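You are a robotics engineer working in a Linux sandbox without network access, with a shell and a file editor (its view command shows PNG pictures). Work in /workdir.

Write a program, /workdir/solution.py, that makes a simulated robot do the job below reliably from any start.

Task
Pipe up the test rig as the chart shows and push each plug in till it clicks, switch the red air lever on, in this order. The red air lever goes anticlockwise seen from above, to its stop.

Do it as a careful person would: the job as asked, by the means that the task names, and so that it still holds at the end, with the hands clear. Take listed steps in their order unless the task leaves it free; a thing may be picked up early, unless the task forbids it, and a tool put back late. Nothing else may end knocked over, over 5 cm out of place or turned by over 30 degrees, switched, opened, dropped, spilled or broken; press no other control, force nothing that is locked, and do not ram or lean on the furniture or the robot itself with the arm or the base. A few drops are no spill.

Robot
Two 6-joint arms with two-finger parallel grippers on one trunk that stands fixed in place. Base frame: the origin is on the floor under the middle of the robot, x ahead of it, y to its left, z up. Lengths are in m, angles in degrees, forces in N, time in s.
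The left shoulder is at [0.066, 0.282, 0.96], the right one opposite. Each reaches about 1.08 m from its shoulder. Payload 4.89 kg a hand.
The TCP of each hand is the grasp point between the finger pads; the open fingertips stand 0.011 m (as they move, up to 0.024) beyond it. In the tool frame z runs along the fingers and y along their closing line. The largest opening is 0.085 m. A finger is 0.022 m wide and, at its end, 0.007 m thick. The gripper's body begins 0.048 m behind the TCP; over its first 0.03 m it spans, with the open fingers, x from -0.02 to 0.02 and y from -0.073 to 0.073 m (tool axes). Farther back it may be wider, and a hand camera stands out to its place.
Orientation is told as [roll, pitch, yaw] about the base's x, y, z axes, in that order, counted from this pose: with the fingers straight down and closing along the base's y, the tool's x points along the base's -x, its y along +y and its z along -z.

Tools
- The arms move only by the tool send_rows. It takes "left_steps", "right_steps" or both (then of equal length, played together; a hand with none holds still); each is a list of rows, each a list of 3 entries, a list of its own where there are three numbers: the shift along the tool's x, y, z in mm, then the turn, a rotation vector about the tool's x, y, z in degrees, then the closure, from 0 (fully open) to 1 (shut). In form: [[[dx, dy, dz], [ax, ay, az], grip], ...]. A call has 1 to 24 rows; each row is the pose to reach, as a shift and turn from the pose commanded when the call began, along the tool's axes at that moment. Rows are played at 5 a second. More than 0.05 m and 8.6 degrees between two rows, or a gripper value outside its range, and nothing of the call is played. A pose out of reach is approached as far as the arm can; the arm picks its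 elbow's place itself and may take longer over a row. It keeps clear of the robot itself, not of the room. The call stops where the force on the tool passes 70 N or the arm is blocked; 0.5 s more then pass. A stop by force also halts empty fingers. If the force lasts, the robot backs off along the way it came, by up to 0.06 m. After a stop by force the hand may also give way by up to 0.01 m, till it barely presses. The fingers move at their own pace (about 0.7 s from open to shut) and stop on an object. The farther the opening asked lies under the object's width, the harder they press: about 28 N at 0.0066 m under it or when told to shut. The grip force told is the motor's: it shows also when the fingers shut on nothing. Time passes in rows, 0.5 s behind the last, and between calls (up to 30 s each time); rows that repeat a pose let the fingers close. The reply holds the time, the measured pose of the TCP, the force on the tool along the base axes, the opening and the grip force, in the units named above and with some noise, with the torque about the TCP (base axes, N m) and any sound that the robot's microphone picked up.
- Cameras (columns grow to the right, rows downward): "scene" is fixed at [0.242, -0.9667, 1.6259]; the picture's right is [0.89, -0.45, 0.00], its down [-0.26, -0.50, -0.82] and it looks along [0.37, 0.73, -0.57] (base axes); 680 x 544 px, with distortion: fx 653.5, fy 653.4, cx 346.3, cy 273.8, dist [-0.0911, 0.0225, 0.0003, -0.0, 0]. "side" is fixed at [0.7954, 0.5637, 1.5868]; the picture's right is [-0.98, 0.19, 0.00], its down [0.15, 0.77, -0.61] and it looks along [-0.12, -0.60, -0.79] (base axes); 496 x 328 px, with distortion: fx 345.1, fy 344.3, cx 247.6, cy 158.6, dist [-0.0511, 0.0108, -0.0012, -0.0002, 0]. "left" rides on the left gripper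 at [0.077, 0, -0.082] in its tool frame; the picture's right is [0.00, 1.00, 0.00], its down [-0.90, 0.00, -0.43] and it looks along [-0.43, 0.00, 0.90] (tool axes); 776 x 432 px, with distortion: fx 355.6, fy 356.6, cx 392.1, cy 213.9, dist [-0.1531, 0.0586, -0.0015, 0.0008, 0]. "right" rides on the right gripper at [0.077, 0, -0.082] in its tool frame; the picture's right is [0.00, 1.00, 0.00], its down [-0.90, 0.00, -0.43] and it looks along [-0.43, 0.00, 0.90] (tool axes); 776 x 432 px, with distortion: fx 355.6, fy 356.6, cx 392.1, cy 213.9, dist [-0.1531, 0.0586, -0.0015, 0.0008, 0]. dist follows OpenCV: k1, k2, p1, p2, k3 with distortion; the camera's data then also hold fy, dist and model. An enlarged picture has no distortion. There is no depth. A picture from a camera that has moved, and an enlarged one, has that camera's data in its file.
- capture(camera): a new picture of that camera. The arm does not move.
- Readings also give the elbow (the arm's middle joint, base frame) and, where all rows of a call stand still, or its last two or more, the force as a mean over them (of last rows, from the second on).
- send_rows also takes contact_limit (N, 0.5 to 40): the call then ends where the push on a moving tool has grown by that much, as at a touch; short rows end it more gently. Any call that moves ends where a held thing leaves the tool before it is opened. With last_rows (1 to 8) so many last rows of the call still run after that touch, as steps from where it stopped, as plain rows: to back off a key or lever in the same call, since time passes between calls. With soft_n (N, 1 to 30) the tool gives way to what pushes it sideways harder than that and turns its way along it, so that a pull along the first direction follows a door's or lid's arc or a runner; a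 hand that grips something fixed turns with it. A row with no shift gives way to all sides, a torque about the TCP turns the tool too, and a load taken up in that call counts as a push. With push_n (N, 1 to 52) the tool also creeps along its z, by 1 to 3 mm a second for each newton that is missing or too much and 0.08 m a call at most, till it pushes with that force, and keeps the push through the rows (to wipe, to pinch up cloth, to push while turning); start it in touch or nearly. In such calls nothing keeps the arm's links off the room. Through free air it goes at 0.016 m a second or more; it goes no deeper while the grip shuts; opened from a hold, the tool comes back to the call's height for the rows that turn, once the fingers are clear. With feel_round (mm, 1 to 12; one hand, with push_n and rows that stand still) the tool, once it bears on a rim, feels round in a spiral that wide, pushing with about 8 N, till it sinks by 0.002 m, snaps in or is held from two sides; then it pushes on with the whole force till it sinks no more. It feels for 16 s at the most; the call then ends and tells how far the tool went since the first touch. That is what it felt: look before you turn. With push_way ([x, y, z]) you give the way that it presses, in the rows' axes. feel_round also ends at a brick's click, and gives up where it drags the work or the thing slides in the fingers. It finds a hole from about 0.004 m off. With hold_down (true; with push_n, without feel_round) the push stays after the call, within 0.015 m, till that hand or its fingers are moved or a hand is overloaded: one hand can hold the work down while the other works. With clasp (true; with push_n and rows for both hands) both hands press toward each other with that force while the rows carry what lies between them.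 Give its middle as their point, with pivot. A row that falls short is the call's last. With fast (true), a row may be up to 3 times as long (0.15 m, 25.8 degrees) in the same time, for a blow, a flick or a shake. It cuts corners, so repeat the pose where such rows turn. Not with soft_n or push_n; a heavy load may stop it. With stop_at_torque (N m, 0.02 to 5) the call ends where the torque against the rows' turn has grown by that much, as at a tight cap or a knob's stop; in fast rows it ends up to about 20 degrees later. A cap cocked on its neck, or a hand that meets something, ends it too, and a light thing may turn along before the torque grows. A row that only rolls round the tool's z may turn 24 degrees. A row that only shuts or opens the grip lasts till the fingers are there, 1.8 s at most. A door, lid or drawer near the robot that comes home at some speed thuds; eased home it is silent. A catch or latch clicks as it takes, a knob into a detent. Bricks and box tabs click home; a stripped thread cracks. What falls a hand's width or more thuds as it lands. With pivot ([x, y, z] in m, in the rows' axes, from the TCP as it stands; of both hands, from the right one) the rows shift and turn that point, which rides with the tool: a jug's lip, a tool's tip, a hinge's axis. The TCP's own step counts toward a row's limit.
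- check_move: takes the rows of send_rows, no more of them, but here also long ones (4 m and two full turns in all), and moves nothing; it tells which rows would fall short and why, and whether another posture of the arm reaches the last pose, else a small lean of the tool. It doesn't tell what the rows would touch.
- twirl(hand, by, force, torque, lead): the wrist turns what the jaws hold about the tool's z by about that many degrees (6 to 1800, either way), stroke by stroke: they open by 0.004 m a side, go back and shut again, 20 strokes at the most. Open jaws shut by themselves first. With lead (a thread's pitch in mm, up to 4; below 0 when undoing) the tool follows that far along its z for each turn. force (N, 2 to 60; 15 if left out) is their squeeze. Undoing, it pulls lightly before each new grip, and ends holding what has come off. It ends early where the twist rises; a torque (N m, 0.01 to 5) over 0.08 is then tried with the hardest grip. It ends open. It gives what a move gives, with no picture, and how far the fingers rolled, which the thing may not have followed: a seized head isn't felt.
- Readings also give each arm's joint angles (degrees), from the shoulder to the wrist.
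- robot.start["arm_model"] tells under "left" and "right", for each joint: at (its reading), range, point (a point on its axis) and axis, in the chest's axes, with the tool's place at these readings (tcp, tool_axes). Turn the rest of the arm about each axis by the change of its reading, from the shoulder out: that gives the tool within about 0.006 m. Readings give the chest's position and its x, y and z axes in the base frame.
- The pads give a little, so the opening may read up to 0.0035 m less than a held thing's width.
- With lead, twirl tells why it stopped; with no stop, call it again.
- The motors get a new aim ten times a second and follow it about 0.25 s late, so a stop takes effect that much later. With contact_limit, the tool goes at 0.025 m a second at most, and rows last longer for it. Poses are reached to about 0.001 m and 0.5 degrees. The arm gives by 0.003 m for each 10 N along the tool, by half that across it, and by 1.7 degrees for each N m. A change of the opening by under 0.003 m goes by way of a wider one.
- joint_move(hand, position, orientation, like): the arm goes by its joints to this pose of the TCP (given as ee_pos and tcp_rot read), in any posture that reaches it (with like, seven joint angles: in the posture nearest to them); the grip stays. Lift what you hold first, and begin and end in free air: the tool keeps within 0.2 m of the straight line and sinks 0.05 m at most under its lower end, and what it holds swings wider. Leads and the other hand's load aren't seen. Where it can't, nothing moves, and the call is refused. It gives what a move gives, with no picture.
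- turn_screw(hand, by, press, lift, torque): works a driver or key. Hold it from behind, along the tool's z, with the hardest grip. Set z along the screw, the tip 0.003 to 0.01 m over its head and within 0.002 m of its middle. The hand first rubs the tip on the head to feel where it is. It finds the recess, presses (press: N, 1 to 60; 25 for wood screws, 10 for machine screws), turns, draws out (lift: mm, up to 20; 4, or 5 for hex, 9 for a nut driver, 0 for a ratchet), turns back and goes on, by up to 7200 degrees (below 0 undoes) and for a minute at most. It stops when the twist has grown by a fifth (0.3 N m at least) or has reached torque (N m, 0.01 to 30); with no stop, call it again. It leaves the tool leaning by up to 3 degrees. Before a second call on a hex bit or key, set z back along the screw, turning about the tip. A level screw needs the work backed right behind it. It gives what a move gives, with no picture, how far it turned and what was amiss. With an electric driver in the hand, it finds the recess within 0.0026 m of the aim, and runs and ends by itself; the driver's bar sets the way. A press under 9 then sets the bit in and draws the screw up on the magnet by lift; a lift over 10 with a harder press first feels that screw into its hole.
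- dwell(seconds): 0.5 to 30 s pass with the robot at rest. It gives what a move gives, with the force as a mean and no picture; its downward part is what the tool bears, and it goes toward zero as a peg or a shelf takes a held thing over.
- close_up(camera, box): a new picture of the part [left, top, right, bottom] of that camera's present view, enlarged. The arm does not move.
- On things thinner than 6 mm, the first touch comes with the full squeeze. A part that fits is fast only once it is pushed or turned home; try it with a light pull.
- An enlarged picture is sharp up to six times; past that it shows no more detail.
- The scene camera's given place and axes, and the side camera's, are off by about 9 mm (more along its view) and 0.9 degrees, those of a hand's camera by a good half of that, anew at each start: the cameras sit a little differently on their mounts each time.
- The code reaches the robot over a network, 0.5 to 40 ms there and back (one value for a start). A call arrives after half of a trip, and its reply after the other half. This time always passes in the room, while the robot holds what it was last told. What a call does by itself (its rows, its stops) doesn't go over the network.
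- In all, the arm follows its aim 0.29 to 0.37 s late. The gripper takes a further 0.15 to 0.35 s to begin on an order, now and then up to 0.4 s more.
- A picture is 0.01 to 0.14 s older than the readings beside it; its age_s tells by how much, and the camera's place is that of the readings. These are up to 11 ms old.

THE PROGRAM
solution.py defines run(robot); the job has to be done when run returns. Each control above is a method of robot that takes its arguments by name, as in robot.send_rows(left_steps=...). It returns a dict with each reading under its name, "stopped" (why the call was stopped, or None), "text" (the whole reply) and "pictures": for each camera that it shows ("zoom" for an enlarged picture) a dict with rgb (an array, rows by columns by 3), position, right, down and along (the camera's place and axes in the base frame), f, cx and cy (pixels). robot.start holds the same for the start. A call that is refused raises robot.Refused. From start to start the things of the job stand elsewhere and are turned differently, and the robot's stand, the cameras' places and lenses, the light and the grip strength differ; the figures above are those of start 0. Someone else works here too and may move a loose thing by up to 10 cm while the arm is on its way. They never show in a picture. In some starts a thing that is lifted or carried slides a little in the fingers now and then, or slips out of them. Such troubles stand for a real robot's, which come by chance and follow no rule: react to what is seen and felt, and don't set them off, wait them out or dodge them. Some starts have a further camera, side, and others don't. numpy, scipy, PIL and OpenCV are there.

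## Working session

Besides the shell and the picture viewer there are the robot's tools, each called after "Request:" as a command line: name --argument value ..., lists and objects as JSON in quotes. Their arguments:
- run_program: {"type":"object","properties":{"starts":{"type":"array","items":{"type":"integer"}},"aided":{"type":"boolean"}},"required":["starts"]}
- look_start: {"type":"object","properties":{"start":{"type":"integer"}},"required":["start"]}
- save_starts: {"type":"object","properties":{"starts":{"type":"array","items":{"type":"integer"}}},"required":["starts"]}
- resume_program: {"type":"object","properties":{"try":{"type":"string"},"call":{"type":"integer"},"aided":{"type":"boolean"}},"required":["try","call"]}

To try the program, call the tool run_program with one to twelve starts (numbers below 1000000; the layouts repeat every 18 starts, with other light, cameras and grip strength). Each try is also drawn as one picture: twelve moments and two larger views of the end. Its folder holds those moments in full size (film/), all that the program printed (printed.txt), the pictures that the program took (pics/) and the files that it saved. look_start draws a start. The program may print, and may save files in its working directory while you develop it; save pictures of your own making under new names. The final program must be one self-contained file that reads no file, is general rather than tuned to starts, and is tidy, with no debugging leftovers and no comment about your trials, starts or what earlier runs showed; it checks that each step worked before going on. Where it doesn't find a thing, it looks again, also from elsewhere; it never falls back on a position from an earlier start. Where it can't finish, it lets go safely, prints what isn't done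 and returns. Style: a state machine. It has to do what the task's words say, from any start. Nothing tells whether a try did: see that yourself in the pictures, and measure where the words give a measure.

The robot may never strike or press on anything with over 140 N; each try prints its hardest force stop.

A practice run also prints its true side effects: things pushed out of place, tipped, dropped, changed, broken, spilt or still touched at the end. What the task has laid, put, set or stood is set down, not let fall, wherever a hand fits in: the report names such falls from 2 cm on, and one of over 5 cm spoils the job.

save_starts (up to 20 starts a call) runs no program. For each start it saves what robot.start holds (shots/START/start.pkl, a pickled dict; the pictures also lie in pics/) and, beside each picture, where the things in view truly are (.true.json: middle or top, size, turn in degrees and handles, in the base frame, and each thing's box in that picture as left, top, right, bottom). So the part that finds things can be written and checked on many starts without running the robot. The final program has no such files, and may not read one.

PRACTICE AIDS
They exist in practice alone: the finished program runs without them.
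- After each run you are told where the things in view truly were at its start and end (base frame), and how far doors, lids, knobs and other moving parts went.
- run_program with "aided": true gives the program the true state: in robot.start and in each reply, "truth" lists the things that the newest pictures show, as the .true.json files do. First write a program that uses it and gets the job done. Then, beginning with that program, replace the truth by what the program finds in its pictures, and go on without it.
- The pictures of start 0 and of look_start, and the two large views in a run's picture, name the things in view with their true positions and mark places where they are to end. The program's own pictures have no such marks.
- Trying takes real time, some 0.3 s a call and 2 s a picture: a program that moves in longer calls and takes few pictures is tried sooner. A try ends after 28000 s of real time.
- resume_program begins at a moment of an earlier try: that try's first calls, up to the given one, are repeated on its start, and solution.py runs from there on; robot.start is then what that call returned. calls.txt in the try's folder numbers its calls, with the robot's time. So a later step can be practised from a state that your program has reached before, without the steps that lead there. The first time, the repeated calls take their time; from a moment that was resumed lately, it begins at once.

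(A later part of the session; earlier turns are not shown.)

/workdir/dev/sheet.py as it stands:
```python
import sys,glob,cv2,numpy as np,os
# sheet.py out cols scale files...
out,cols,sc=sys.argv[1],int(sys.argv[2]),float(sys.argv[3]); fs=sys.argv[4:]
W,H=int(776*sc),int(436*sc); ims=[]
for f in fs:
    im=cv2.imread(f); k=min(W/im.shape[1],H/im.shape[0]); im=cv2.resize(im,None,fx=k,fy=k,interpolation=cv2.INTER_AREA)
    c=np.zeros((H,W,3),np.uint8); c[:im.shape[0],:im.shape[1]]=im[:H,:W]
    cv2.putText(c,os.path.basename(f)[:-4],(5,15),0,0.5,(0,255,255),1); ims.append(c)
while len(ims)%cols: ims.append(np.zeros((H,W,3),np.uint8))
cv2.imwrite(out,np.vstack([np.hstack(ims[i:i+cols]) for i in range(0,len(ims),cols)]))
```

Request:
run_program --starts '[1,2,8,15,29,48]' --aided true

```text
start 1: the program ran to its end; ended at 15 s after 23 calls; force stops 0; side effects: none; picture: runs/004_start1/film.png
truly, at the start (base frame, m): yellow hose middle [0.63, 0.136, 0.743]; yellow plug middle [0.725, 0.21, 0.746], turned -79.0 degrees; yellow plug middle [0.746, 0.102, 0.746], turned -79.0 degrees; red hose middle [0.697, 0.001, 0.743]; red plug middle [0.802, 0.06, 0.746], turned -88.0 degrees; red plug middle [0.806, -0.05, 0.746], turned -88.0 degrees; black hose middle [0.646, -0.106, 0.743]; black plug middle [0.723, -0.031, 0.746], turned -65.0 degrees; black plug middle [0.77, -0.131, 0.746], turned -65.0 degrees; blue hose middle [0.564, -0.188, 0.739]; blue plug middle [0.683, -0.176, 0.746], turned -111.0 degrees; blue plug middle [0.643, -0.278, 0.746], turned -111.0 degrees; green hose middle [0.685, -0.39, 0.743]; green plug middle [0.805, -0.378, 0.746], turned -111.0 degrees; green plug middle [0.764, -0.481, 0.746], turned -111.0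 degrees; red air lever middle [0.88, 0.196, 0.798], turned to 0.0 degrees (shut 0.0, open 90.0)
truly, at the end (base frame, m): yellow hose middle [0.63, 0.136, 0.743]; yellow plug middle [0.725, 0.21, 0.746], turned -79.0 degrees; yellow plug middle [0.746, 0.102, 0.746], turned -79.0 degrees; red hose middle [0.697, 0.001, 0.743]; red plug middle [0.802, 0.06, 0.746], turned -88.0 degrees; red plug middle [0.806, -0.05, 0.746], turned -88.0 degrees; black hose middle [0.646, -0.106, 0.743]; black plug middle [0.723, -0.031, 0.746], turned -65.0 degrees; black plug middle [0.77, -0.131, 0.746], turned -65.0 degrees; blue hose middle [0.564, -0.188, 0.739]; blue plug middle [0.683, -0.176, 0.746], turned -111.0 degrees; blue plug middle [0.643, -0.278, 0.746], turned -111.0 degrees; green hose middle [0.685, -0.39, 0.743]; green plug middle [0.805, -0.378, 0.746], turned -111.0 degrees; green plug middle [0.764, -0.481, 0.746], turned -111.0 degrees; red air lever middle [0.88, 0.196, 0.798], turned to 0.0 degrees (shut 0.0, open 90.0)
truly, parts that move: red air lever turns from 0 (shut) to 90 (open) degrees: 0 at the start, 0 to 0 on the way, 0 at the end
04, 0.206, 0.746], [0.573, 0.164, 0.742], [0.588, 0.088, 0.742], [0.724, 0.097, 0.746]], 'top_z': 0.746}, {'name': 'yellow plug', 'centre': [0.725, 0.21, 0.746], 'size': [0.013, 0.013, 0.048], 'yaw': -79.0, 'tilt': 90, 'foot_top_z': [0.74, 0.753]}, {'name': 'yellow plug', 'centre': [0.746, 0.102, 0.746], 'size': [0.013, 0.013, 0.048], 'yaw': -79.0, 'tilt': 90, 'foot_top_z': [0.74, 0.753]}, {'name': 'red hose', 'centre': [0.697, 0.001, 0.743], 'corners': [[0.78, 0.059, 0.746], [0.657, 0.046, 0.742], [0.644, -0.035, 0.742], [0.784, -0.051, 0.746]], 'top_z': 0.746}, {'name': 'red plug', 'centre': [0.802, 0.06, 0.746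], 'size': [0.013, 0.013, 0.048], 'yaw': -88.0, 'tilt': 90, 'foot_top_z': [0.74, 0.753]}, {'name': 'red plug', 'centre': [0.806, -0.05, 0.746], 'size': [0.013, 0.013, 0.048], 'yaw': -88.0, 'tilt': 90, 'foot_top_z': [0.74, 0.753]}, {'name': 'black hose', 'centre': [0.646, -0.106, 0.743], 'corners': [[0.703, -0.041, 0.746], [0.588, -0.062, 0.742], [0.597, -0.131, 0.742], [0.75, -0.14, 0.746]], 'top_z': 0.746}, {'name': 'black plug', 'centre': [0.723, -0.031, 0.746], 'size': [0.013, 0.013, 0.048], 'yaw': -65.0, 'tilt': 90, 'foot_top_z': [0.74, 0.753]}, {'name': 'black plug', 'centre': [0.77, -0.131, 0.746], 'size': [0.013, 0.013, 0.048], 'yaw': -65.0, 'tilt': 90, 'foot_top_z': [0.74, 0.753]}, {'name': 'blue hose', 'centre': [0.564, -0.188, 0.739], 'corners': [[0.531, -0.134, 0.737], [0.509, -0.213, 0.731], [0.623, -0.27, 0.746], [0.663, -0.168, 0.746]], 'top_z': 0.746}, {'name': 'blue plug', 'centre': [0.683, -0.176, 0.746], 'size': [0.013, 0.013, 0.048], 'yaw': -111.0, 'tilt': 90, 'foot_top_z': [0.739, 0.754]}, {'name': 'blue plug', 'centre': [0.643, -0.278, 0.746], 'size': [0.013, 0.013, 0.048], 'yaw': -111.0, 'tilt': 90, 'foot_top_z': [0.739, 0.754]}, {'name': 'green hose', 'centre': [0.685, -0.39, 0.743], 'corners': [[0.666, -0.333, 0.742], [0.622, -0.403, 0.742], [0.744, -0.473, 0.746], [0.784, -0.37, 0.746]], 'top_z': 0.746}, {'name': 'green plug', 'centre': [0.805, -0.378, 0.746], 'size': [0.013, 0.013, 0.048], 'yaw': -111.0, 'tilt': 90, 'foot_top_z': [0.74, 0.753]}, {'name': 'green plug', 'centre': [0.764, -0.481, 0.746], 'size': [0.013, 0.013, 0.048], 'yaw': -111.0, 'tilt': 90, 'foot_top_z': [0.74, 0.753]}, {'name': 'red air lever', 'centre': [0.88, 0.196, 0.798], 'handles': [[0.88, 0.212, 0.798]], 'moves': 'turns', 'axis': [0.0, 0.0, 1.0], 'pivot': [0.88, 0.17, 0.79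], 'now': 0.0, 'shut_open': [0.0, 90.0]}], 'pictures': {}}
34.94418263435364

start 2: the program ran to its end; ended at 16 s after 23 calls; force stops 0; side effects: none; picture: runs/004_start2/film.png
truly, at the start (base frame, m): yellow hose middle [0.767, 0.224, 0.743]; yellow plug middle [0.864, 0.296, 0.746], turned -81.0 degrees; yellow plug middle [0.881, 0.187, 0.746], turned -81.0 degrees; red hose middle [0.671, 0.028, 0.743]; red plug middle [0.766, 0.101, 0.746], turned -80.0 degrees; red plug middle [0.786, -0.007, 0.746], turned -80.0 degrees; black hose middle [0.619, -0.102, 0.744]; black plug middle [0.715, -0.029, 0.747], turned -77.0 degrees; black plug middle [0.734, -0.139, 0.746], turned -81.0 degrees; blue hose middle [0.624, -0.097, 0.745]; blue plug middle [0.745, -0.078, 0.746], turned -109.0 degrees; blue plug middle [0.707, -0.183, 0.746], turned -106.0 degrees; green hose middle [0.677, -0.31, 0.743]; green plug middle [0.796, -0.296, 0.746], turned -111.0 degrees; green plug middle [0.758, -0.399, 0.746], turned -111.0 degrees; red air lever middle [0.88, 0.246, 0.798], turned to 0.0 degrees (shut 0.0, open 90.0)
truly, at the end (base frame, m): yellow hose middle [0.767, 0.224, 0.743]; yellow plug middle [0.864, 0.296, 0.746], turned -81.0 degrees; yellow plug middle [0.881, 0.187, 0.746], turned -81.0 degrees; red hose middle [0.671, 0.028, 0.743]; red plug middle [0.766, 0.101, 0.746], turned -80.0 degrees; red plug middle [0.786, -0.007, 0.746], turned -80.0 degrees; black hose middle [0.619, -0.102, 0.744]; black plug middle [0.715, -0.029, 0.747], turned -77.0 degrees; black plug middle [0.734, -0.139, 0.746], turned -81.0 degrees; blue hose middle [0.624, -0.097, 0.745]; blue plug middle [0.745, -0.078, 0.746], turned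 -109.0 degrees; blue plug middle [0.707, -0.183, 0.746], turned -106.0 degrees; green hose middle [0.677, -0.31, 0.743]; green plug middle [0.796, -0.296, 0.746], turned -111.0 degrees; green plug middle [0.758, -0.399, 0.746], turned -111.0 degrees; red air lever middle [0.88, 0.246, 0.798], turned to 0.0 degrees (shut 0.0, open 90.0)
truly, parts that move: red air lever turns from 0 (shut) to 90 (open) degrees: 0 at the start, 0 to 0 on the way, 0 at the end
292, 0.746], [0.71, 0.255, 0.742], [0.723, 0.178, 0.742], [0.86, 0.183, 0.746]], 'top_z': 0.746}, {'name': 'yellow plug', 'centre': [0.864, 0.296, 0.746], 'size': [0.013, 0.013, 0.048], 'yaw': -81.0, 'tilt': 90, 'foot_top_z': [0.74, 0.753]}, {'name': 'yellow plug', 'centre': [0.881, 0.187, 0.746], 'size': [0.013, 0.013, 0.048], 'yaw': -81.0, 'tilt': 90, 'foot_top_z': [0.74, 0.753]}, {'name': 'red hose', 'centre': [0.671, 0.028, 0.743], 'corners': [[0.745, 0.097, 0.746], [0.625, 0.066, 0.742], [0.624, -0.016, 0.742], [0.764, -0.011, 0.746]], 'top_z': 0.746}, {'name': 'red plug', 'centre': [0.766, 0.101, 0.746], 'size': [0.013, 0.013, 0.048], 'yaw': -80.0, 'tilt': 90, 'foot_top_z': [0.74, 0.753]}, {'name': 'red plug', 'centre': [0.786, -0.007, 0.746], 'size': [0.013, 0.013, 0.048], 'yaw': -80.0, 'tilt': 90, 'foot_top_z': [0.74, 0.753]}, {'name': 'black hose', 'centre': [0.619, -0.102, 0.744], 'corners': [[0.694, -0.034, 0.747], [0.573, -0.064, 0.742], [0.568, -0.142, 0.742], [0.712, -0.142, 0.746]], 'top_z': 0.748}, {'name': 'black plug', 'centre': [0.715, -0.029, 0.747], 'size': [0.013, 0.013, 0.048], 'yaw': -77.0, 'tilt': 88, 'foot_top_z': [0.739, 0.754]}, {'name': 'black plug', 'centre': [0.734, -0.139, 0.746], 'size': [0.013, 0.013, 0.048], 'yaw': -81.0, 'tilt': 90, 'foot_top_z': [0.74, 0.753]}, {'name': 'blue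 hose', 'centre': [0.624, -0.097, 0.745], 'corners': [[0.586, -0.048, 0.744], [0.569, -0.125, 0.747], [0.686, -0.177, 0.746], [0.724, -0.071, 0.746]], 'top_z': 0.747}, {'name': 'blue plug', 'centre': [0.745, -0.078, 0.746], 'size': [0.013, 0.013, 0.048], 'yaw': -109.0, 'tilt': 90, 'foot_top_z': [0.74, 0.753]}, {'name': 'blue plug', 'centre': [0.707, -0.183, 0.746], 'size': [0.013, 0.013, 0.048], 'yaw': -106.0, 'tilt': 90, 'foot_top_z': [0.74, 0.753]}, {'name': 'green hose', 'centre': [0.677, -0.31, 0.743], 'corners': [[0.657, -0.253, 0.742], [0.614, -0.324, 0.742], [0.737, -0.391, 0.746], [0.776, -0.288, 0.746]], 'top_z': 0.746}, {'name': 'green plug', 'centre': [0.796, -0.296, 0.746], 'size': [0.013, 0.013, 0.048], 'yaw': -111.0, 'tilt': 90, 'foot_top_z': [0.74, 0.753]}, {'name': 'green plug', 'centre': [0.758, -0.399, 0.746], 'size': [0.013, 0.013, 0.048], 'yaw': -111.0, 'tilt': 90, 'foot_top_z': [0.74, 0.753]}, {'name': 'red air lever', 'centre': [0.88, 0.246, 0.798], 'handles': [[0.88, 0.262, 0.798]], 'moves': 'turns', 'axis': [0.0, 0.0, 1.0], 'pivot': [0.88, 0.22, 0.79], 'now': 0.0, 'shut_open': [0.0, 90.0]}], 'pictures': {}}
35.46988868713379

start 8: the program ran to its end; ended at 15 s after 23 calls; force stops 0; side effects: none; picture: runs/004_start8/film.png
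truly, at the start (base frame, m): yellow hose middle [0.728, 0.334, 0.743]; yellow plug middle [0.844, 0.365, 0.746], turned -102.0 degrees; yellow plug middle [0.821, 0.258, 0.746], turned -102.0 degrees; red hose middle [0.705, 0.139, 0.743]; red plug middle [0.82, 0.174, 0.746], turned -100.0 degrees; red plug middle [0.801, 0.066, 0.746], turned -100.0 degrees; black hose middle [0.609, -0.002, 0.743]; black plug middle [0.729, 0.002, 0.746], turned -115.0 degrees; black plug middle [0.682, -0.097, 0.746], turned -115.0 degrees; blue hose middle [0.727, -0.151, 0.743]; blue plug middle [0.831, -0.078, 0.746], turned -89.0 degrees; blue plug middle [0.832, -0.188, 0.746], turned -89.0 degrees; green hose middle [0.696, -0.341, 0.743]; green plug middle [0.815, -0.323, 0.746], turned -109.0 degrees; green plug middle [0.78, -0.427, 0.746], turned -109.0 degrees; red air lever middle [0.88, 0.296, 0.798], turned to 0.0 degrees (shut 0.0, open 90.0)
truly, at the end (base frame, m): yellow hose middle [0.728, 0.334, 0.743]; yellow plug middle [0.844, 0.365, 0.746], turned -102.0 degrees; yellow plug middle [0.821, 0.258, 0.746], turned -102.0 degrees; red hose middle [0.705, 0.139, 0.743]; red plug middle [0.82, 0.174, 0.746], turned -100.0 degrees; red plug middle [0.801, 0.066, 0.746], turned -100.0 degrees; black hose middle [0.609, -0.002, 0.743]; black plug middle [0.729, 0.002, 0.746], turned -115.0 degrees; black plug middle [0.682, -0.097, 0.746], turned -115.0 degrees; blue hose middle [0.727, -0.151, 0.743]; blue plug middle [0.831, -0.078, 0.746], turned -89.0 degrees; blue plug middle [0.832, -0.188, 0.746], turned -89.0 degrees; green hose middle [0.696, -0.341, 0.743]; green plug middle [0.815, -0.323, 0.746], turned -109.0 degrees; green plug middle [0.78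, -0.427, 0.746], turned -109.0 degrees; red air lever middle [0.88, 0.296, 0.798], turned to 0.0 degrees (shut 0.0, open 90.0)
truly, parts that move: red air lever turns from 0 (shut) to 90 (open) degrees: 0 at the start, 0 to 0 on the way, 0 at the end
[0.686, 0.382, 0.742], [0.671, 0.307, 0.742], [0.8, 0.262, 0.746], [0.823, 0.37, 0.746]], 'top_z': 0.746}, {'name': 'yellow plug', 'centre': [0.844, 0.365, 0.746], 'size': [0.013, 0.013, 0.048], 'yaw': -102.0, 'tilt': 90, 'foot_top_z': [0.74, 0.753]}, {'name': 'yellow plug', 'centre': [0.821, 0.258, 0.746], 'size': [0.013, 0.013, 0.048], 'yaw': -102.0, 'tilt': 90, 'foot_top_z': [0.74, 0.753]}, {'name': 'red hose', 'centre': [0.705, 0.139, 0.743], 'corners': [[0.675, 0.19, 0.742], [0.646, 0.114, 0.742], [0.779, 0.07, 0.746], [0.798, 0.178, 0.746]], 'top_z': 0.746}, {'name': 'red plug', 'centre': [0.82, 0.174, 0.746], 'size': [0.013, 0.013, 0.048], 'yaw': -100.0, 'tilt': 90, 'foot_top_z': [0.74, 0.753]}, {'name': 'red plug', 'centre': [0.801, 0.066, 0.746], 'size': [0.013, 0.013, 0.048], 'yaw': -100.0, 'tilt': 90, 'foot_top_z': [0.74, 0.753]}, {'name': 'black hose', 'centre': [0.609, -0.002, 0.743], 'corners': [[0.594, 0.057, 0.742], [0.546, -0.01, 0.742], [0.662, -0.088, 0.746], [0.709, 0.012, 0.746]], 'top_z': 0.746}, {'name': 'black plug', 'centre': [0.729, 0.002, 0.746], 'size': [0.013, 0.013, 0.048], 'yaw': -115.0, 'tilt': 90, 'foot_top_z': [0.74, 0.753]}, {'name': 'black plug', 'centre': [0.682, -0.097, 0.746], 'size': [0.013, 0.013, 0.048], 'yaw': -115.0, 'tilt': 90, 'foot_top_z': [0.74, 0.753]}, {'name': 'blue hose', 'centre': [0.727, -0.151, 0.743], 'corners': [[0.809, -0.078, 0.746], [0.67, -0.136, 0.742], [0.688, -0.209, 0.742], [0.81, -0.188, 0.746]], 'top_z': 0.746}, {'name': 'blue plug', 'centre': [0.831, -0.078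, 0.746], 'size': [0.013, 0.013, 0.048], 'yaw': -89.0, 'tilt': 90, 'foot_top_z': [0.74, 0.753]}, {'name': 'blue plug', 'centre': [0.832, -0.188, 0.746], 'size': [0.013, 0.013, 0.048], 'yaw': -89.0, 'tilt': 90, 'foot_top_z': [0.74, 0.753]}, {'name': 'green hose', 'centre': [0.696, -0.341, 0.743], 'corners': [[0.674, -0.285, 0.742], [0.634, -0.356, 0.742], [0.759, -0.42, 0.746], [0.794, -0.316, 0.746]], 'top_z': 0.746}, {'name': 'green plug', 'centre': [0.815, -0.323, 0.746], 'size': [0.013, 0.013, 0.048], 'yaw': -109.0, 'tilt': 90, 'foot_top_z': [0.74, 0.753]}, {'name': 'green plug', 'centre': [0.78, -0.427, 0.746], 'size': [0.013, 0.013, 0.048], 'yaw': -109.0, 'tilt': 90, 'foot_top_z': [0.74, 0.753]}, {'name': 'red air lever', 'centre': [0.88, 0.296, 0.798], 'handles': [[0.88, 0.312, 0.798]], 'moves': 'turns', 'axis': [0.0, 0.0, 1.0], 'pivot': [0.88, 0.27, 0.79], 'now': 0.0, 'shut_open': [0.0, 90.0]}], 'pictures': {}}
31.260236978530884

start 15: the program ran to its end; ended at 15 s after 23 calls; force stops 0; side effects: none; picture: runs/004_start15/film.png
truly, at the start (base frame, m): yellow hose middle [0.709, 0.358, 0.743]; yellow plug middle [0.829, 0.369, 0.746], turned -115.0 degrees; yellow plug middle [0.786, 0.267, 0.746], turned -107.0 degrees; red hose middle [0.641, 0.272, 0.744]; red plug middle [0.749, 0.337, 0.746], turned -86.0 degrees; red plug middle [0.745, 0.203, 0.746], turned -95.0 degrees; black hose middle [0.659, 0.141, 0.743]; black plug middle [0.779, 0.148, 0.746], turned -114.0 degrees; black plug middle [0.735, 0.048, 0.746], turned -114.0 degrees; blue hose middle [0.645, -0.123, 0.743]; blue plug middle [0.729, -0.037, 0.746], turned -72.0 degrees; blue plug middle [0.764, -0.142, 0.746], turned -72.0 degrees; green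 hose middle [0.676, -0.252, 0.743]; green plug middle [0.794, -0.23, 0.746], turned -107.0 degrees; green plug middle [0.762, -0.335, 0.746], turned -107.0 degrees; red air lever middle [0.88, 0.346, 0.798], turned to 0.0 degrees (shut 0.0, open 90.0)
truly, at the end (base frame, m): yellow hose middle [0.709, 0.358, 0.743]; yellow plug middle [0.829, 0.369, 0.746], turned -115.0 degrees; yellow plug middle [0.786, 0.267, 0.746], turned -107.0 degrees; red hose middle [0.641, 0.272, 0.744]; red plug middle [0.749, 0.337, 0.746], turned -86.0 degrees; red plug middle [0.745, 0.203, 0.746], turned -95.0 degrees; black hose middle [0.659, 0.141, 0.743]; black plug middle [0.779, 0.148, 0.746], turned -114.0 degrees; black plug middle [0.735, 0.048, 0.746], turned -114.0 degrees; blue hose middle [0.645, -0.123, 0.743]; blue plug middle [0.729, -0.037, 0.746], turned -72.0 degrees; blue plug middle [0.764, -0.142, 0.746], turned -72.0 degrees; green hose middle [0.676, -0.252, 0.743]; green plug middle [0.794, -0.23, 0.746], turned -107.0 degrees; green plug middle [0.762, -0.335, 0.746], turned -107.0 degrees; red air lever middle [0.88, 0.346, 0.798], turned to 0.0 degrees (shut 0.0, open 90.0)
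truly, parts that move: red air lever turns from 0 (shut) to 90 (open) degrees: 0 at the start, 0 to 0 on the way, 0 at the end
82, 0.417, 0.742], [0.648, 0.342, 0.742], [0.765, 0.273, 0.746], [0.809, 0.378, 0.746]], 'top_z': 0.746}, {'name': 'yellow plug', 'centre': [0.829, 0.369, 0.746], 'size': [0.013, 0.013, 0.048], 'yaw': -115.0, 'tilt': 90, 'foot_top_z': [0.74, 0.753]}, {'name': 'yellow plug', 'centre': [0.786, 0.267, 0.746], 'size': [0.013, 0.013, 0.048], 'yaw': -107.0, 'tilt': 90, 'foot_top_z': [0.74, 0.753]}, {'name': 'red hose', 'centre': [0.641, 0.272, 0.744], 'corners': [[0.604, 0.319, 0.745], [0.587, 0.238, 0.742], [0.723, 0.205, 0.746], [0.727, 0.335, 0.746]], 'top_z': 0.747}, {'name': 'red plug', 'centre': [0.749, 0.337, 0.746], 'size': [0.013, 0.013, 0.048], 'yaw': -86.0, 'tilt': 90, 'foot_top_z': [0.739, 0.754]}, {'name': 'red plug', 'centre': [0.745, 0.203, 0.746], 'size': [0.013, 0.013, 0.048], 'yaw': -95.0, 'tilt': 90, 'foot_top_z': [0.74, 0.753]}, {'name': 'black hose', 'centre': [0.659, 0.141, 0.743], 'corners': [[0.643, 0.199, 0.742], [0.596, 0.131, 0.742], [0.715, 0.056, 0.746], [0.759, 0.157, 0.746]], 'top_z': 0.746}, {'name': 'black plug', 'centre': [0.779, 0.148, 0.746], 'size': [0.013, 0.013, 0.048], 'yaw': -114.0, 'tilt': 90, 'foot_top_z': [0.74, 0.753]}, {'name': 'black plug', 'centre': [0.735, 0.048, 0.746], 'size': [0.013, 0.013, 0.048], 'yaw': -114.0, 'tilt': 90, 'foot_top_z': [0.74, 0.753]}, {'name': 'blue hose', 'centre': [0.645, -0.123, 0.743], 'corners': [[0.708, -0.044, 0.746], [0.586, -0.103, 0.742], [0.618, -0.179, 0.742], [0.743, -0.148, 0.746]], 'top_z': 0.746}, {'name': 'blue plug', 'centre': [0.729, -0.037, 0.746], 'size': [0.013, 0.013, 0.048], 'yaw': -72.0, 'tilt': 90, 'foot_top_z': [0.74, 0.753]}, {'name': 'blue plug', 'centre':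 [0.764, -0.142, 0.746], 'size': [0.013, 0.013, 0.048], 'yaw': -72.0, 'tilt': 90, 'foot_top_z': [0.74, 0.753]}, {'name': 'green hose', 'centre': [0.676, -0.252, 0.743], 'corners': [[0.652, -0.196, 0.742], [0.614, -0.269, 0.742], [0.741, -0.329, 0.746], [0.773, -0.224, 0.746]], 'top_z': 0.746}, {'name': 'green plug', 'centre': [0.794, -0.23, 0.746], 'size': [0.013, 0.013, 0.048], 'yaw': -107.0, 'tilt': 90, 'foot_top_z': [0.74, 0.753]}, {'name': 'green plug', 'centre': [0.762, -0.335, 0.746], 'size': [0.013, 0.013, 0.048], 'yaw': -107.0, 'tilt': 90, 'foot_top_z': [0.74, 0.753]}, {'name': 'red air lever', 'centre': [0.88, 0.346, 0.798], 'handles': [[0.88, 0.362, 0.798]], 'moves': 'turns', 'axis': [0.0, 0.0, 1.0], 'pivot': [0.88, 0.32, 0.79], 'now': 0.0, 'shut_open': [0.0, 90.0]}], 'pictures': {}}
33.73680114746094

start 29: the program ran to its end; ended at 15 s after 23 calls; force stops 0; side effects: none; picture: runs/004_start29/film.png
truly, at the start (base frame, m): yellow hose middle [0.726, 0.385, 0.743]; yellow plug middle [0.843, 0.413, 0.746], turned -104.0 degrees; yellow plug middle [0.816, 0.306, 0.746], turned -104.0 degrees; red hose middle [0.686, 0.254, 0.743]; red plug middle [0.807, 0.259, 0.746], turned -115.0 degrees; red plug middle [0.76, 0.159, 0.746], turned -115.0 degrees; black hose middle [0.642, 0.043, 0.744]; black plug middle [0.741, 0.114, 0.746], turned -80.0 degrees; black plug middle [0.755, 0.005, 0.747], turned -81.0 degrees; blue hose middle [0.682, -0.056, 0.743]; blue plug middle [0.802, -0.062, 0.746], turned -120.0 degrees; blue plug middle [0.747, -0.157, 0.746], turned -119.0 degrees; green hose middle [0.721, -0.369, 0.743]; green plug middle [0.796, -0.274, 0.746], turned -66.0 degrees; green plug middle [0.842,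 -0.375, 0.746], turned -66.0 degrees; red air lever middle [0.88, 0.346, 0.798], turned to 0.0 degrees (shut 0.0, open 90.0)
truly, at the end (base frame, m): yellow hose middle [0.726, 0.385, 0.743]; yellow plug middle [0.843, 0.413, 0.746], turned -104.0 degrees; yellow plug middle [0.816, 0.306, 0.746], turned -104.0 degrees; red hose middle [0.686, 0.254, 0.743]; red plug middle [0.807, 0.259, 0.746], turned -115.0 degrees; red plug middle [0.76, 0.159, 0.746], turned -115.0 degrees; black hose middle [0.642, 0.043, 0.744]; black plug middle [0.741, 0.114, 0.746], turned -80.0 degrees; black plug middle [0.755, 0.005, 0.747], turned -81.0 degrees; blue hose middle [0.682, -0.056, 0.743]; blue plug middle [0.802, -0.062, 0.746], turned -120.0 degrees; blue plug middle [0.747, -0.157, 0.746], turned -119.0 degrees; green hose middle [0.721, -0.369, 0.743]; green plug middle [0.796, -0.274, 0.746], turned -66.0 degrees; green plug middle [0.842, -0.375, 0.746], turned -66.0 degrees; red air lever middle [0.88, 0.346, 0.798], turned to 0.0 degrees (shut 0.0, open 90.0)
truly, parts that move: red air lever turns from 0 (shut) to 90 (open) degrees: 0 at the start, 0 to 0 on the way, 0 at the end
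[0.686, 0.435, 0.742], [0.668, 0.36, 0.742], [0.795, 0.311, 0.746], [0.822, 0.418, 0.746]], 'top_z': 0.746}, {'name': 'yellow plug', 'centre': [0.843, 0.413, 0.746], 'size': [0.013, 0.013, 0.048], 'yaw': -104.0, 'tilt': 90, 'foot_top_z': [0.74, 0.753]}, {'name': 'yellow plug', 'centre': [0.816, 0.306, 0.746], 'size': [0.013, 0.013, 0.048], 'yaw': -104.0, 'tilt': 90, 'foot_top_z': [0.74, 0.753]}, {'name': 'red hose', 'centre': [0.686, 0.254, 0.743], 'corners': [[0.671, 0.312, 0.742], [0.623, 0.245, 0.742], [0.74, 0.169, 0.746], [0.787, 0.268, 0.746]], 'top_z': 0.746}, {'name': 'red plug', 'centre': [0.807, 0.259, 0.746], 'size': [0.013, 0.013, 0.048], 'yaw': -115.0, 'tilt': 90, 'foot_top_z': [0.74, 0.753]}, {'name': 'red plug', 'centre': [0.76, 0.159, 0.746], 'size': [0.013, 0.013, 0.048], 'yaw': -115.0, 'tilt': 90, 'foot_top_z': [0.74, 0.753]}, {'name': 'black hose', 'centre': [0.642, 0.043, 0.744], 'corners': [[0.719, 0.11, 0.746], [0.598, 0.083, 0.742], [0.593, 0.001, 0.744], [0.733, 0.001, 0.747]], 'top_z': 0.747}, {'name': 'black plug', 'centre': [0.741, 0.114, 0.746], 'size': [0.013, 0.013, 0.048], 'yaw': -80.0, 'tilt': 90, 'foot_top_z': [0.74, 0.753]}, {'name': 'black plug', 'centre': [0.755, 0.005, 0.747], 'size': [0.013, 0.013, 0.048], 'yaw': -81.0, 'tilt': 89, 'foot_top_z': [0.739, 0.754]}, {'name': 'blue hose', 'centre': [0.682, -0.056, 0.743], 'corners': [[0.662, 0.003, 0.742], [0.622, -0.073, 0.742], [0.728, -0.146, 0.746], [0.783, -0.051, 0.746]], 'top_z': 0.746}, {'name': 'blue plug', 'centre': [0.802, -0.062, 0.746], 'size': [0.013, 0.013, 0.048], 'yaw': -120.0, 'tilt': 90, 'foot_top_z': [0.74, 0.753]}, {'name': 'blue plug', 'centre': [0.747, -0.157, 0.746], 'size': [0.013, 0.013, 0.048], 'yaw': -119.0, 'tilt': 90, 'foot_top_z': [0.74, 0.753]}, {'name': 'green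 hose', 'centre': [0.721, -0.369, 0.743], 'corners': [[0.776, -0.283, 0.746], [0.667, -0.342, 0.742], [0.687, -0.422, 0.742], [0.822, -0.384, 0.746]], 'top_z': 0.746}, {'name': 'green plug', 'centre': [0.796, -0.274, 0.746], 'size': [0.013, 0.013, 0.048], 'yaw': -66.0, 'tilt': 90, 'foot_top_z': [0.74, 0.753]}, {'name': 'green plug', 'centre': [0.842, -0.375, 0.746], 'size': [0.013, 0.013, 0.048], 'yaw': -66.0, 'tilt': 90, 'foot_top_z': [0.74, 0.753]}, {'name': 'red air lever', 'centre': [0.88, 0.346, 0.798], 'handles': [[0.88, 0.362, 0.798]], 'moves': 'turns', 'axis': [0.0, 0.0, 1.0], 'pivot': [0.88, 0.32, 0.79], 'now': 0.0, 'shut_open': [0.0, 90.0]}], 'pictures': {}}
31.49086284637451

start 48: the program ran to its end; ended at 16 s after 23 calls; force stops 0; side effects: none; picture: runs/004_start48/film.png
truly, at the start (base frame, m): yellow hose middle [0.759, 0.334, 0.743]; yellow plug middle [0.879, 0.322, 0.746], turned -123.0 degrees; yellow plug middle [0.82, 0.23, 0.746], turned -123.0 degrees; red hose middle [0.687, 0.063, 0.743]; red plug middle [0.793, 0.069, 0.746], turned -102.0 degrees; red plug middle [0.77, -0.038, 0.746], turned -102.0 degrees; black hose middle [0.571, 0.017, 0.741]; black plug middle [0.671, 0.084, 0.747], turned -83.0 degrees; black plug middle [0.684, -0.025, 0.746], turned -83.0 degrees; blue hose middle [0.69, -0.181, 0.743]; blue plug middle [0.796, -0.124, 0.746], turned -89.0 degrees; blue plug middle [0.798, -0.234, 0.746], turned -89.0 degrees; green hose middle [0.579, -0.229, 0.741]; green plug middle [0.7, -0.22, 0.747], turned -111.0 degrees; green plug middle [0.655, -0.322, 0.746], turned -114.0 degrees; red air lever middle [0.88, 0.296, 0.798], turned to 0.0 degrees (shut 0.0, open 90.0)
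truly, at the end (base frame, m): yellow hose middle [0.759, 0.334, 0.743]; yellow plug middle [0.879, 0.322, 0.746], turned -123.0 degrees; yellow plug middle [0.82, 0.23, 0.746], turned -123.0 degrees; red hose middle [0.687, 0.063, 0.743]; red plug middle [0.793, 0.069, 0.746], turned -102.0 degrees; red plug middle [0.77, -0.038, 0.746], turned -102.0 degrees; black hose middle [0.571, 0.017, 0.741]; black plug middle [0.671, 0.084, 0.747], turned -83.0 degrees; black plug middle [0.684, -0.025, 0.746], turned -83.0 degrees; blue hose middle [0.69, -0.181, 0.743]; blue plug middle [0.796, -0.124, 0.746], turned -89.0 degrees; blue plug middle [0.798, -0.234, 0.746], turned -89.0 degrees; green hose middle [0.579, -0.229, 0.741]; green plug middle [0.7, -0.22, 0.747], turned -111.0 degrees; green plug middle [0.655, -0.322, 0.746], turned -114.0 degrees; red air lever middle [0.88, 0.296, 0.798], turned to 0.0 degrees (shut 0.0, open 90.0)
truly, parts that move: red air lever turns from 0 (shut) to 90 (open) degrees: 0 at the start, 0 to 0 on the way, 0 at the end
738, 0.394, 0.742], [0.696, 0.329, 0.742], [0.801, 0.241, 0.746], [0.861, 0.334, 0.746]], 'top_z': 0.746}, {'name': 'yellow plug', 'centre': [0.879, 0.322, 0.746], 'size': [0.013, 0.013, 0.048], 'yaw': -123.0, 'tilt': 90, 'foot_top_z': [0.74, 0.753]}, {'name': 'yellow plug', 'centre': [0.82, 0.23, 0.746], 'size': [0.013, 0.013, 0.048], 'yaw': -123.0, 'tilt': 90, 'foot_top_z': [0.74, 0.753]}, {'name': 'red hose', 'centre': [0.687, 0.063, 0.743], 'corners': [[0.665, 0.126, 0.742], [0.623, 0.088, 0.742], [0.749, -0.033, 0.746], [0.772, 0.074, 0.746]], 'top_z': 0.746}, {'name': 'red plug', 'centre': [0.793, 0.069, 0.746], 'size': [0.013, 0.013, 0.048], 'yaw': -102.0, 'tilt': 90, 'foot_top_z': [0.74, 0.753]}, {'name':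 'red plug', 'centre': [0.77, -0.038, 0.746], 'size': [0.013, 0.013, 0.048], 'yaw': -102.0, 'tilt': 90, 'foot_top_z': [0.74, 0.753]}, {'name': 'black hose', 'centre': [0.571, 0.017, 0.741], 'corners': [[0.649, 0.081, 0.746], [0.528, 0.058, 0.737], [0.523, -0.024, 0.737], [0.662, -0.027, 0.746]], 'top_z': 0.747}, {'name': 'black plug', 'centre': [0.671, 0.084, 0.747], 'size': [0.013, 0.013, 0.048], 'yaw': -83.0, 'tilt': 90, 'foot_top_z': [0.74, 0.754]}, {'name': 'black plug', 'centre': [0.684, -0.025, 0.746], 'size': [0.013, 0.013, 0.048], 'yaw': -83.0, 'tilt': 90, 'foot_top_z': [0.739, 0.754]}, {'name': 'blue hose', 'centre': [0.69, -0.181, 0.743], 'corners': [[0.774, -0.125, 0.746], [0.643, -0.14, 0.742], [0.647, -0.226, 0.742], [0.776, -0.235, 0.746]], 'top_z': 0.746}, {'name': 'blue plug', 'centre': [0.796, -0.124, 0.746], 'size': [0.013, 0.013, 0.048], 'yaw': -89.0, 'tilt': 90, 'foot_top_z': [0.74, 0.753]}, {'name': 'blue plug', 'centre': [0.798, -0.234, 0.746], 'size': [0.013, 0.013, 0.048], 'yaw': -89.0, 'tilt': 90, 'foot_top_z': [0.74, 0.753]}, {'name': 'green hose', 'centre': [0.579, -0.229, 0.741], 'corners': [[0.562, -0.172, 0.741], [0.516, -0.239, 0.734], [0.635, -0.313, 0.746], [0.679, -0.212, 0.747]], 'top_z': 0.747}, {'name': 'green plug', 'centre': [0.7, -0.22, 0.747], 'size': [0.013, 0.013, 0.048], 'yaw': -111.0, 'tilt': 89, 'foot_top_z': [0.739, 0.755]}, {'name': 'green plug', 'centre': [0.655, -0.322, 0.746], 'size': [0.013, 0.013, 0.048], 'yaw': -114.0, 'tilt': 90, 'foot_top_z': [0.74, 0.753]}, {'name': 'red air lever', 'centre': [0.88, 0.296, 0.798], 'handles': [[0.88, 0.312, 0.798]], 'moves': 'turns', 'axis': [0.0, 0.0, 1.0], 'pivot': [0.88, 0.27, 0.79], 'now': 0.0, 'shut_open': [0.0, 90.0]}], 'pictures': {}}
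34.33150792121887
```

```bash
cd /workdir; grep -o "^{'stopped.\{0,500\}" runs/004_start1/printed.txt | cut -c1-520; grep -E "^cal" runs/004_start1/printed.txt | cut -c1-110;  python3 dev/sheet.py tmp/s.png 3 0.8 $(ls runs/004_start15/pics/*.png | grep -v 000_ | sed -n '1,4p;5,7p;12,13p')
```

```text
{'stopped': None, 'text': 'right hand would fall short: row 1 (row 1: joint 3 at its end (1 is at the shoulder); short by 0.202 m and 0.0 degrees; no clear posture reaches the last pose from here)', 'right hand would fall short': 'row 1 (row 1: joint 3 at its end (1 is at the shoulder); short by 0.202 m and 0.0 degrees; no clear posture reaches the last pose from here)', 'truth': [{'name': 'yellow hose', 'centre': [0.63, 0.136, 0.743], 'corners': [[0.704, 0.206, 0.746], [0.573, 0.164, 0.742], [0.588, 0.0
{'stopped': None, 'text': 'every row is in reach', 'every row is in reach': '', 'truth': [{'name': 'yellow hose', 'centre': [0.63, 0.136, 0.743], 'corners': [[0.704, 0.206, 0.746], [0.573, 0.164, 0.742], [0.588, 0.088, 0.742], [0.724, 0.097, 0.746]], 'top_z': 0.746}, {'name': 'yellow plug', 'centre': [0.725, 0.21, 0.746], 'size': [0.013, 0.013, 0.048], 'yaw': -79.0, 'tilt': 90, 'foot_top_z': [0.74, 0.753]}, {'name': 'yellow plug', 'centre': [0.746, 0.102, 0.746], 'size': [0.013, 0.013, 0.048], 'yaw': -79
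cal0 t 5.0 pos [0.7964, 0.0101, 0.8649] err [-2.1  0.1 -0.2] [0.1, -35.0, -0.2] F [-0.3, 0.2, 0.2] w 0.085 0.0
cal0 t 5.0 pos [0.8014, -0.311, 0.8622] err [ 2.9 -1.  -2.9] [0.1, -35.2, 0.1] F [0.0, 0.2, -0.2] w 0.0854 0.0
cal1 t 6.7 pos [0.8188, -0.0246, 0.8713] err [ 2.7  2.3 -0.6] [-0.2, -30.1, 30.2] F [0.7, -0.3, 0.0] w 0.085 0
cal1 t 6.7 pos [0.8143, -0.3493, 0.8742] err [-1.8 -2.4  2.3] [-0.1, -29.8, 29.7] F [-0.3, 0.8, -0.3] w 0.0854
cal2 t 9.2 pos [0.8164, 0.048, 0.8723] err [0.3 1.1 0.4] [0.1, -30.0, -30.3] F [-0.2, -0.2, 0.1] w 0.085 0.1 s
cal2 t 9.2 pos [0.8177, -0.2717, 0.8718] err [ 1.6  1.4 -0.1] [0.1, -29.9, -29.9] F [0.3, 0.2, -0.6] w 0.0854 
cal3 t 11.1 pos [0.8194, 0.0116, 0.9253] err [0.6 1.6 1.2] [0.1, -9.9, 0.1] F [0.2, -0.4, 0.8] w 0.085 0.0 sto
cal3 t 11.1 pos [0.8189, -0.3109, 0.9256] err [ 0.1 -0.9  1.5] [0.1, -10.2, 0.0] F [0.2, -0.3, -0.1] w 0.0854 
```

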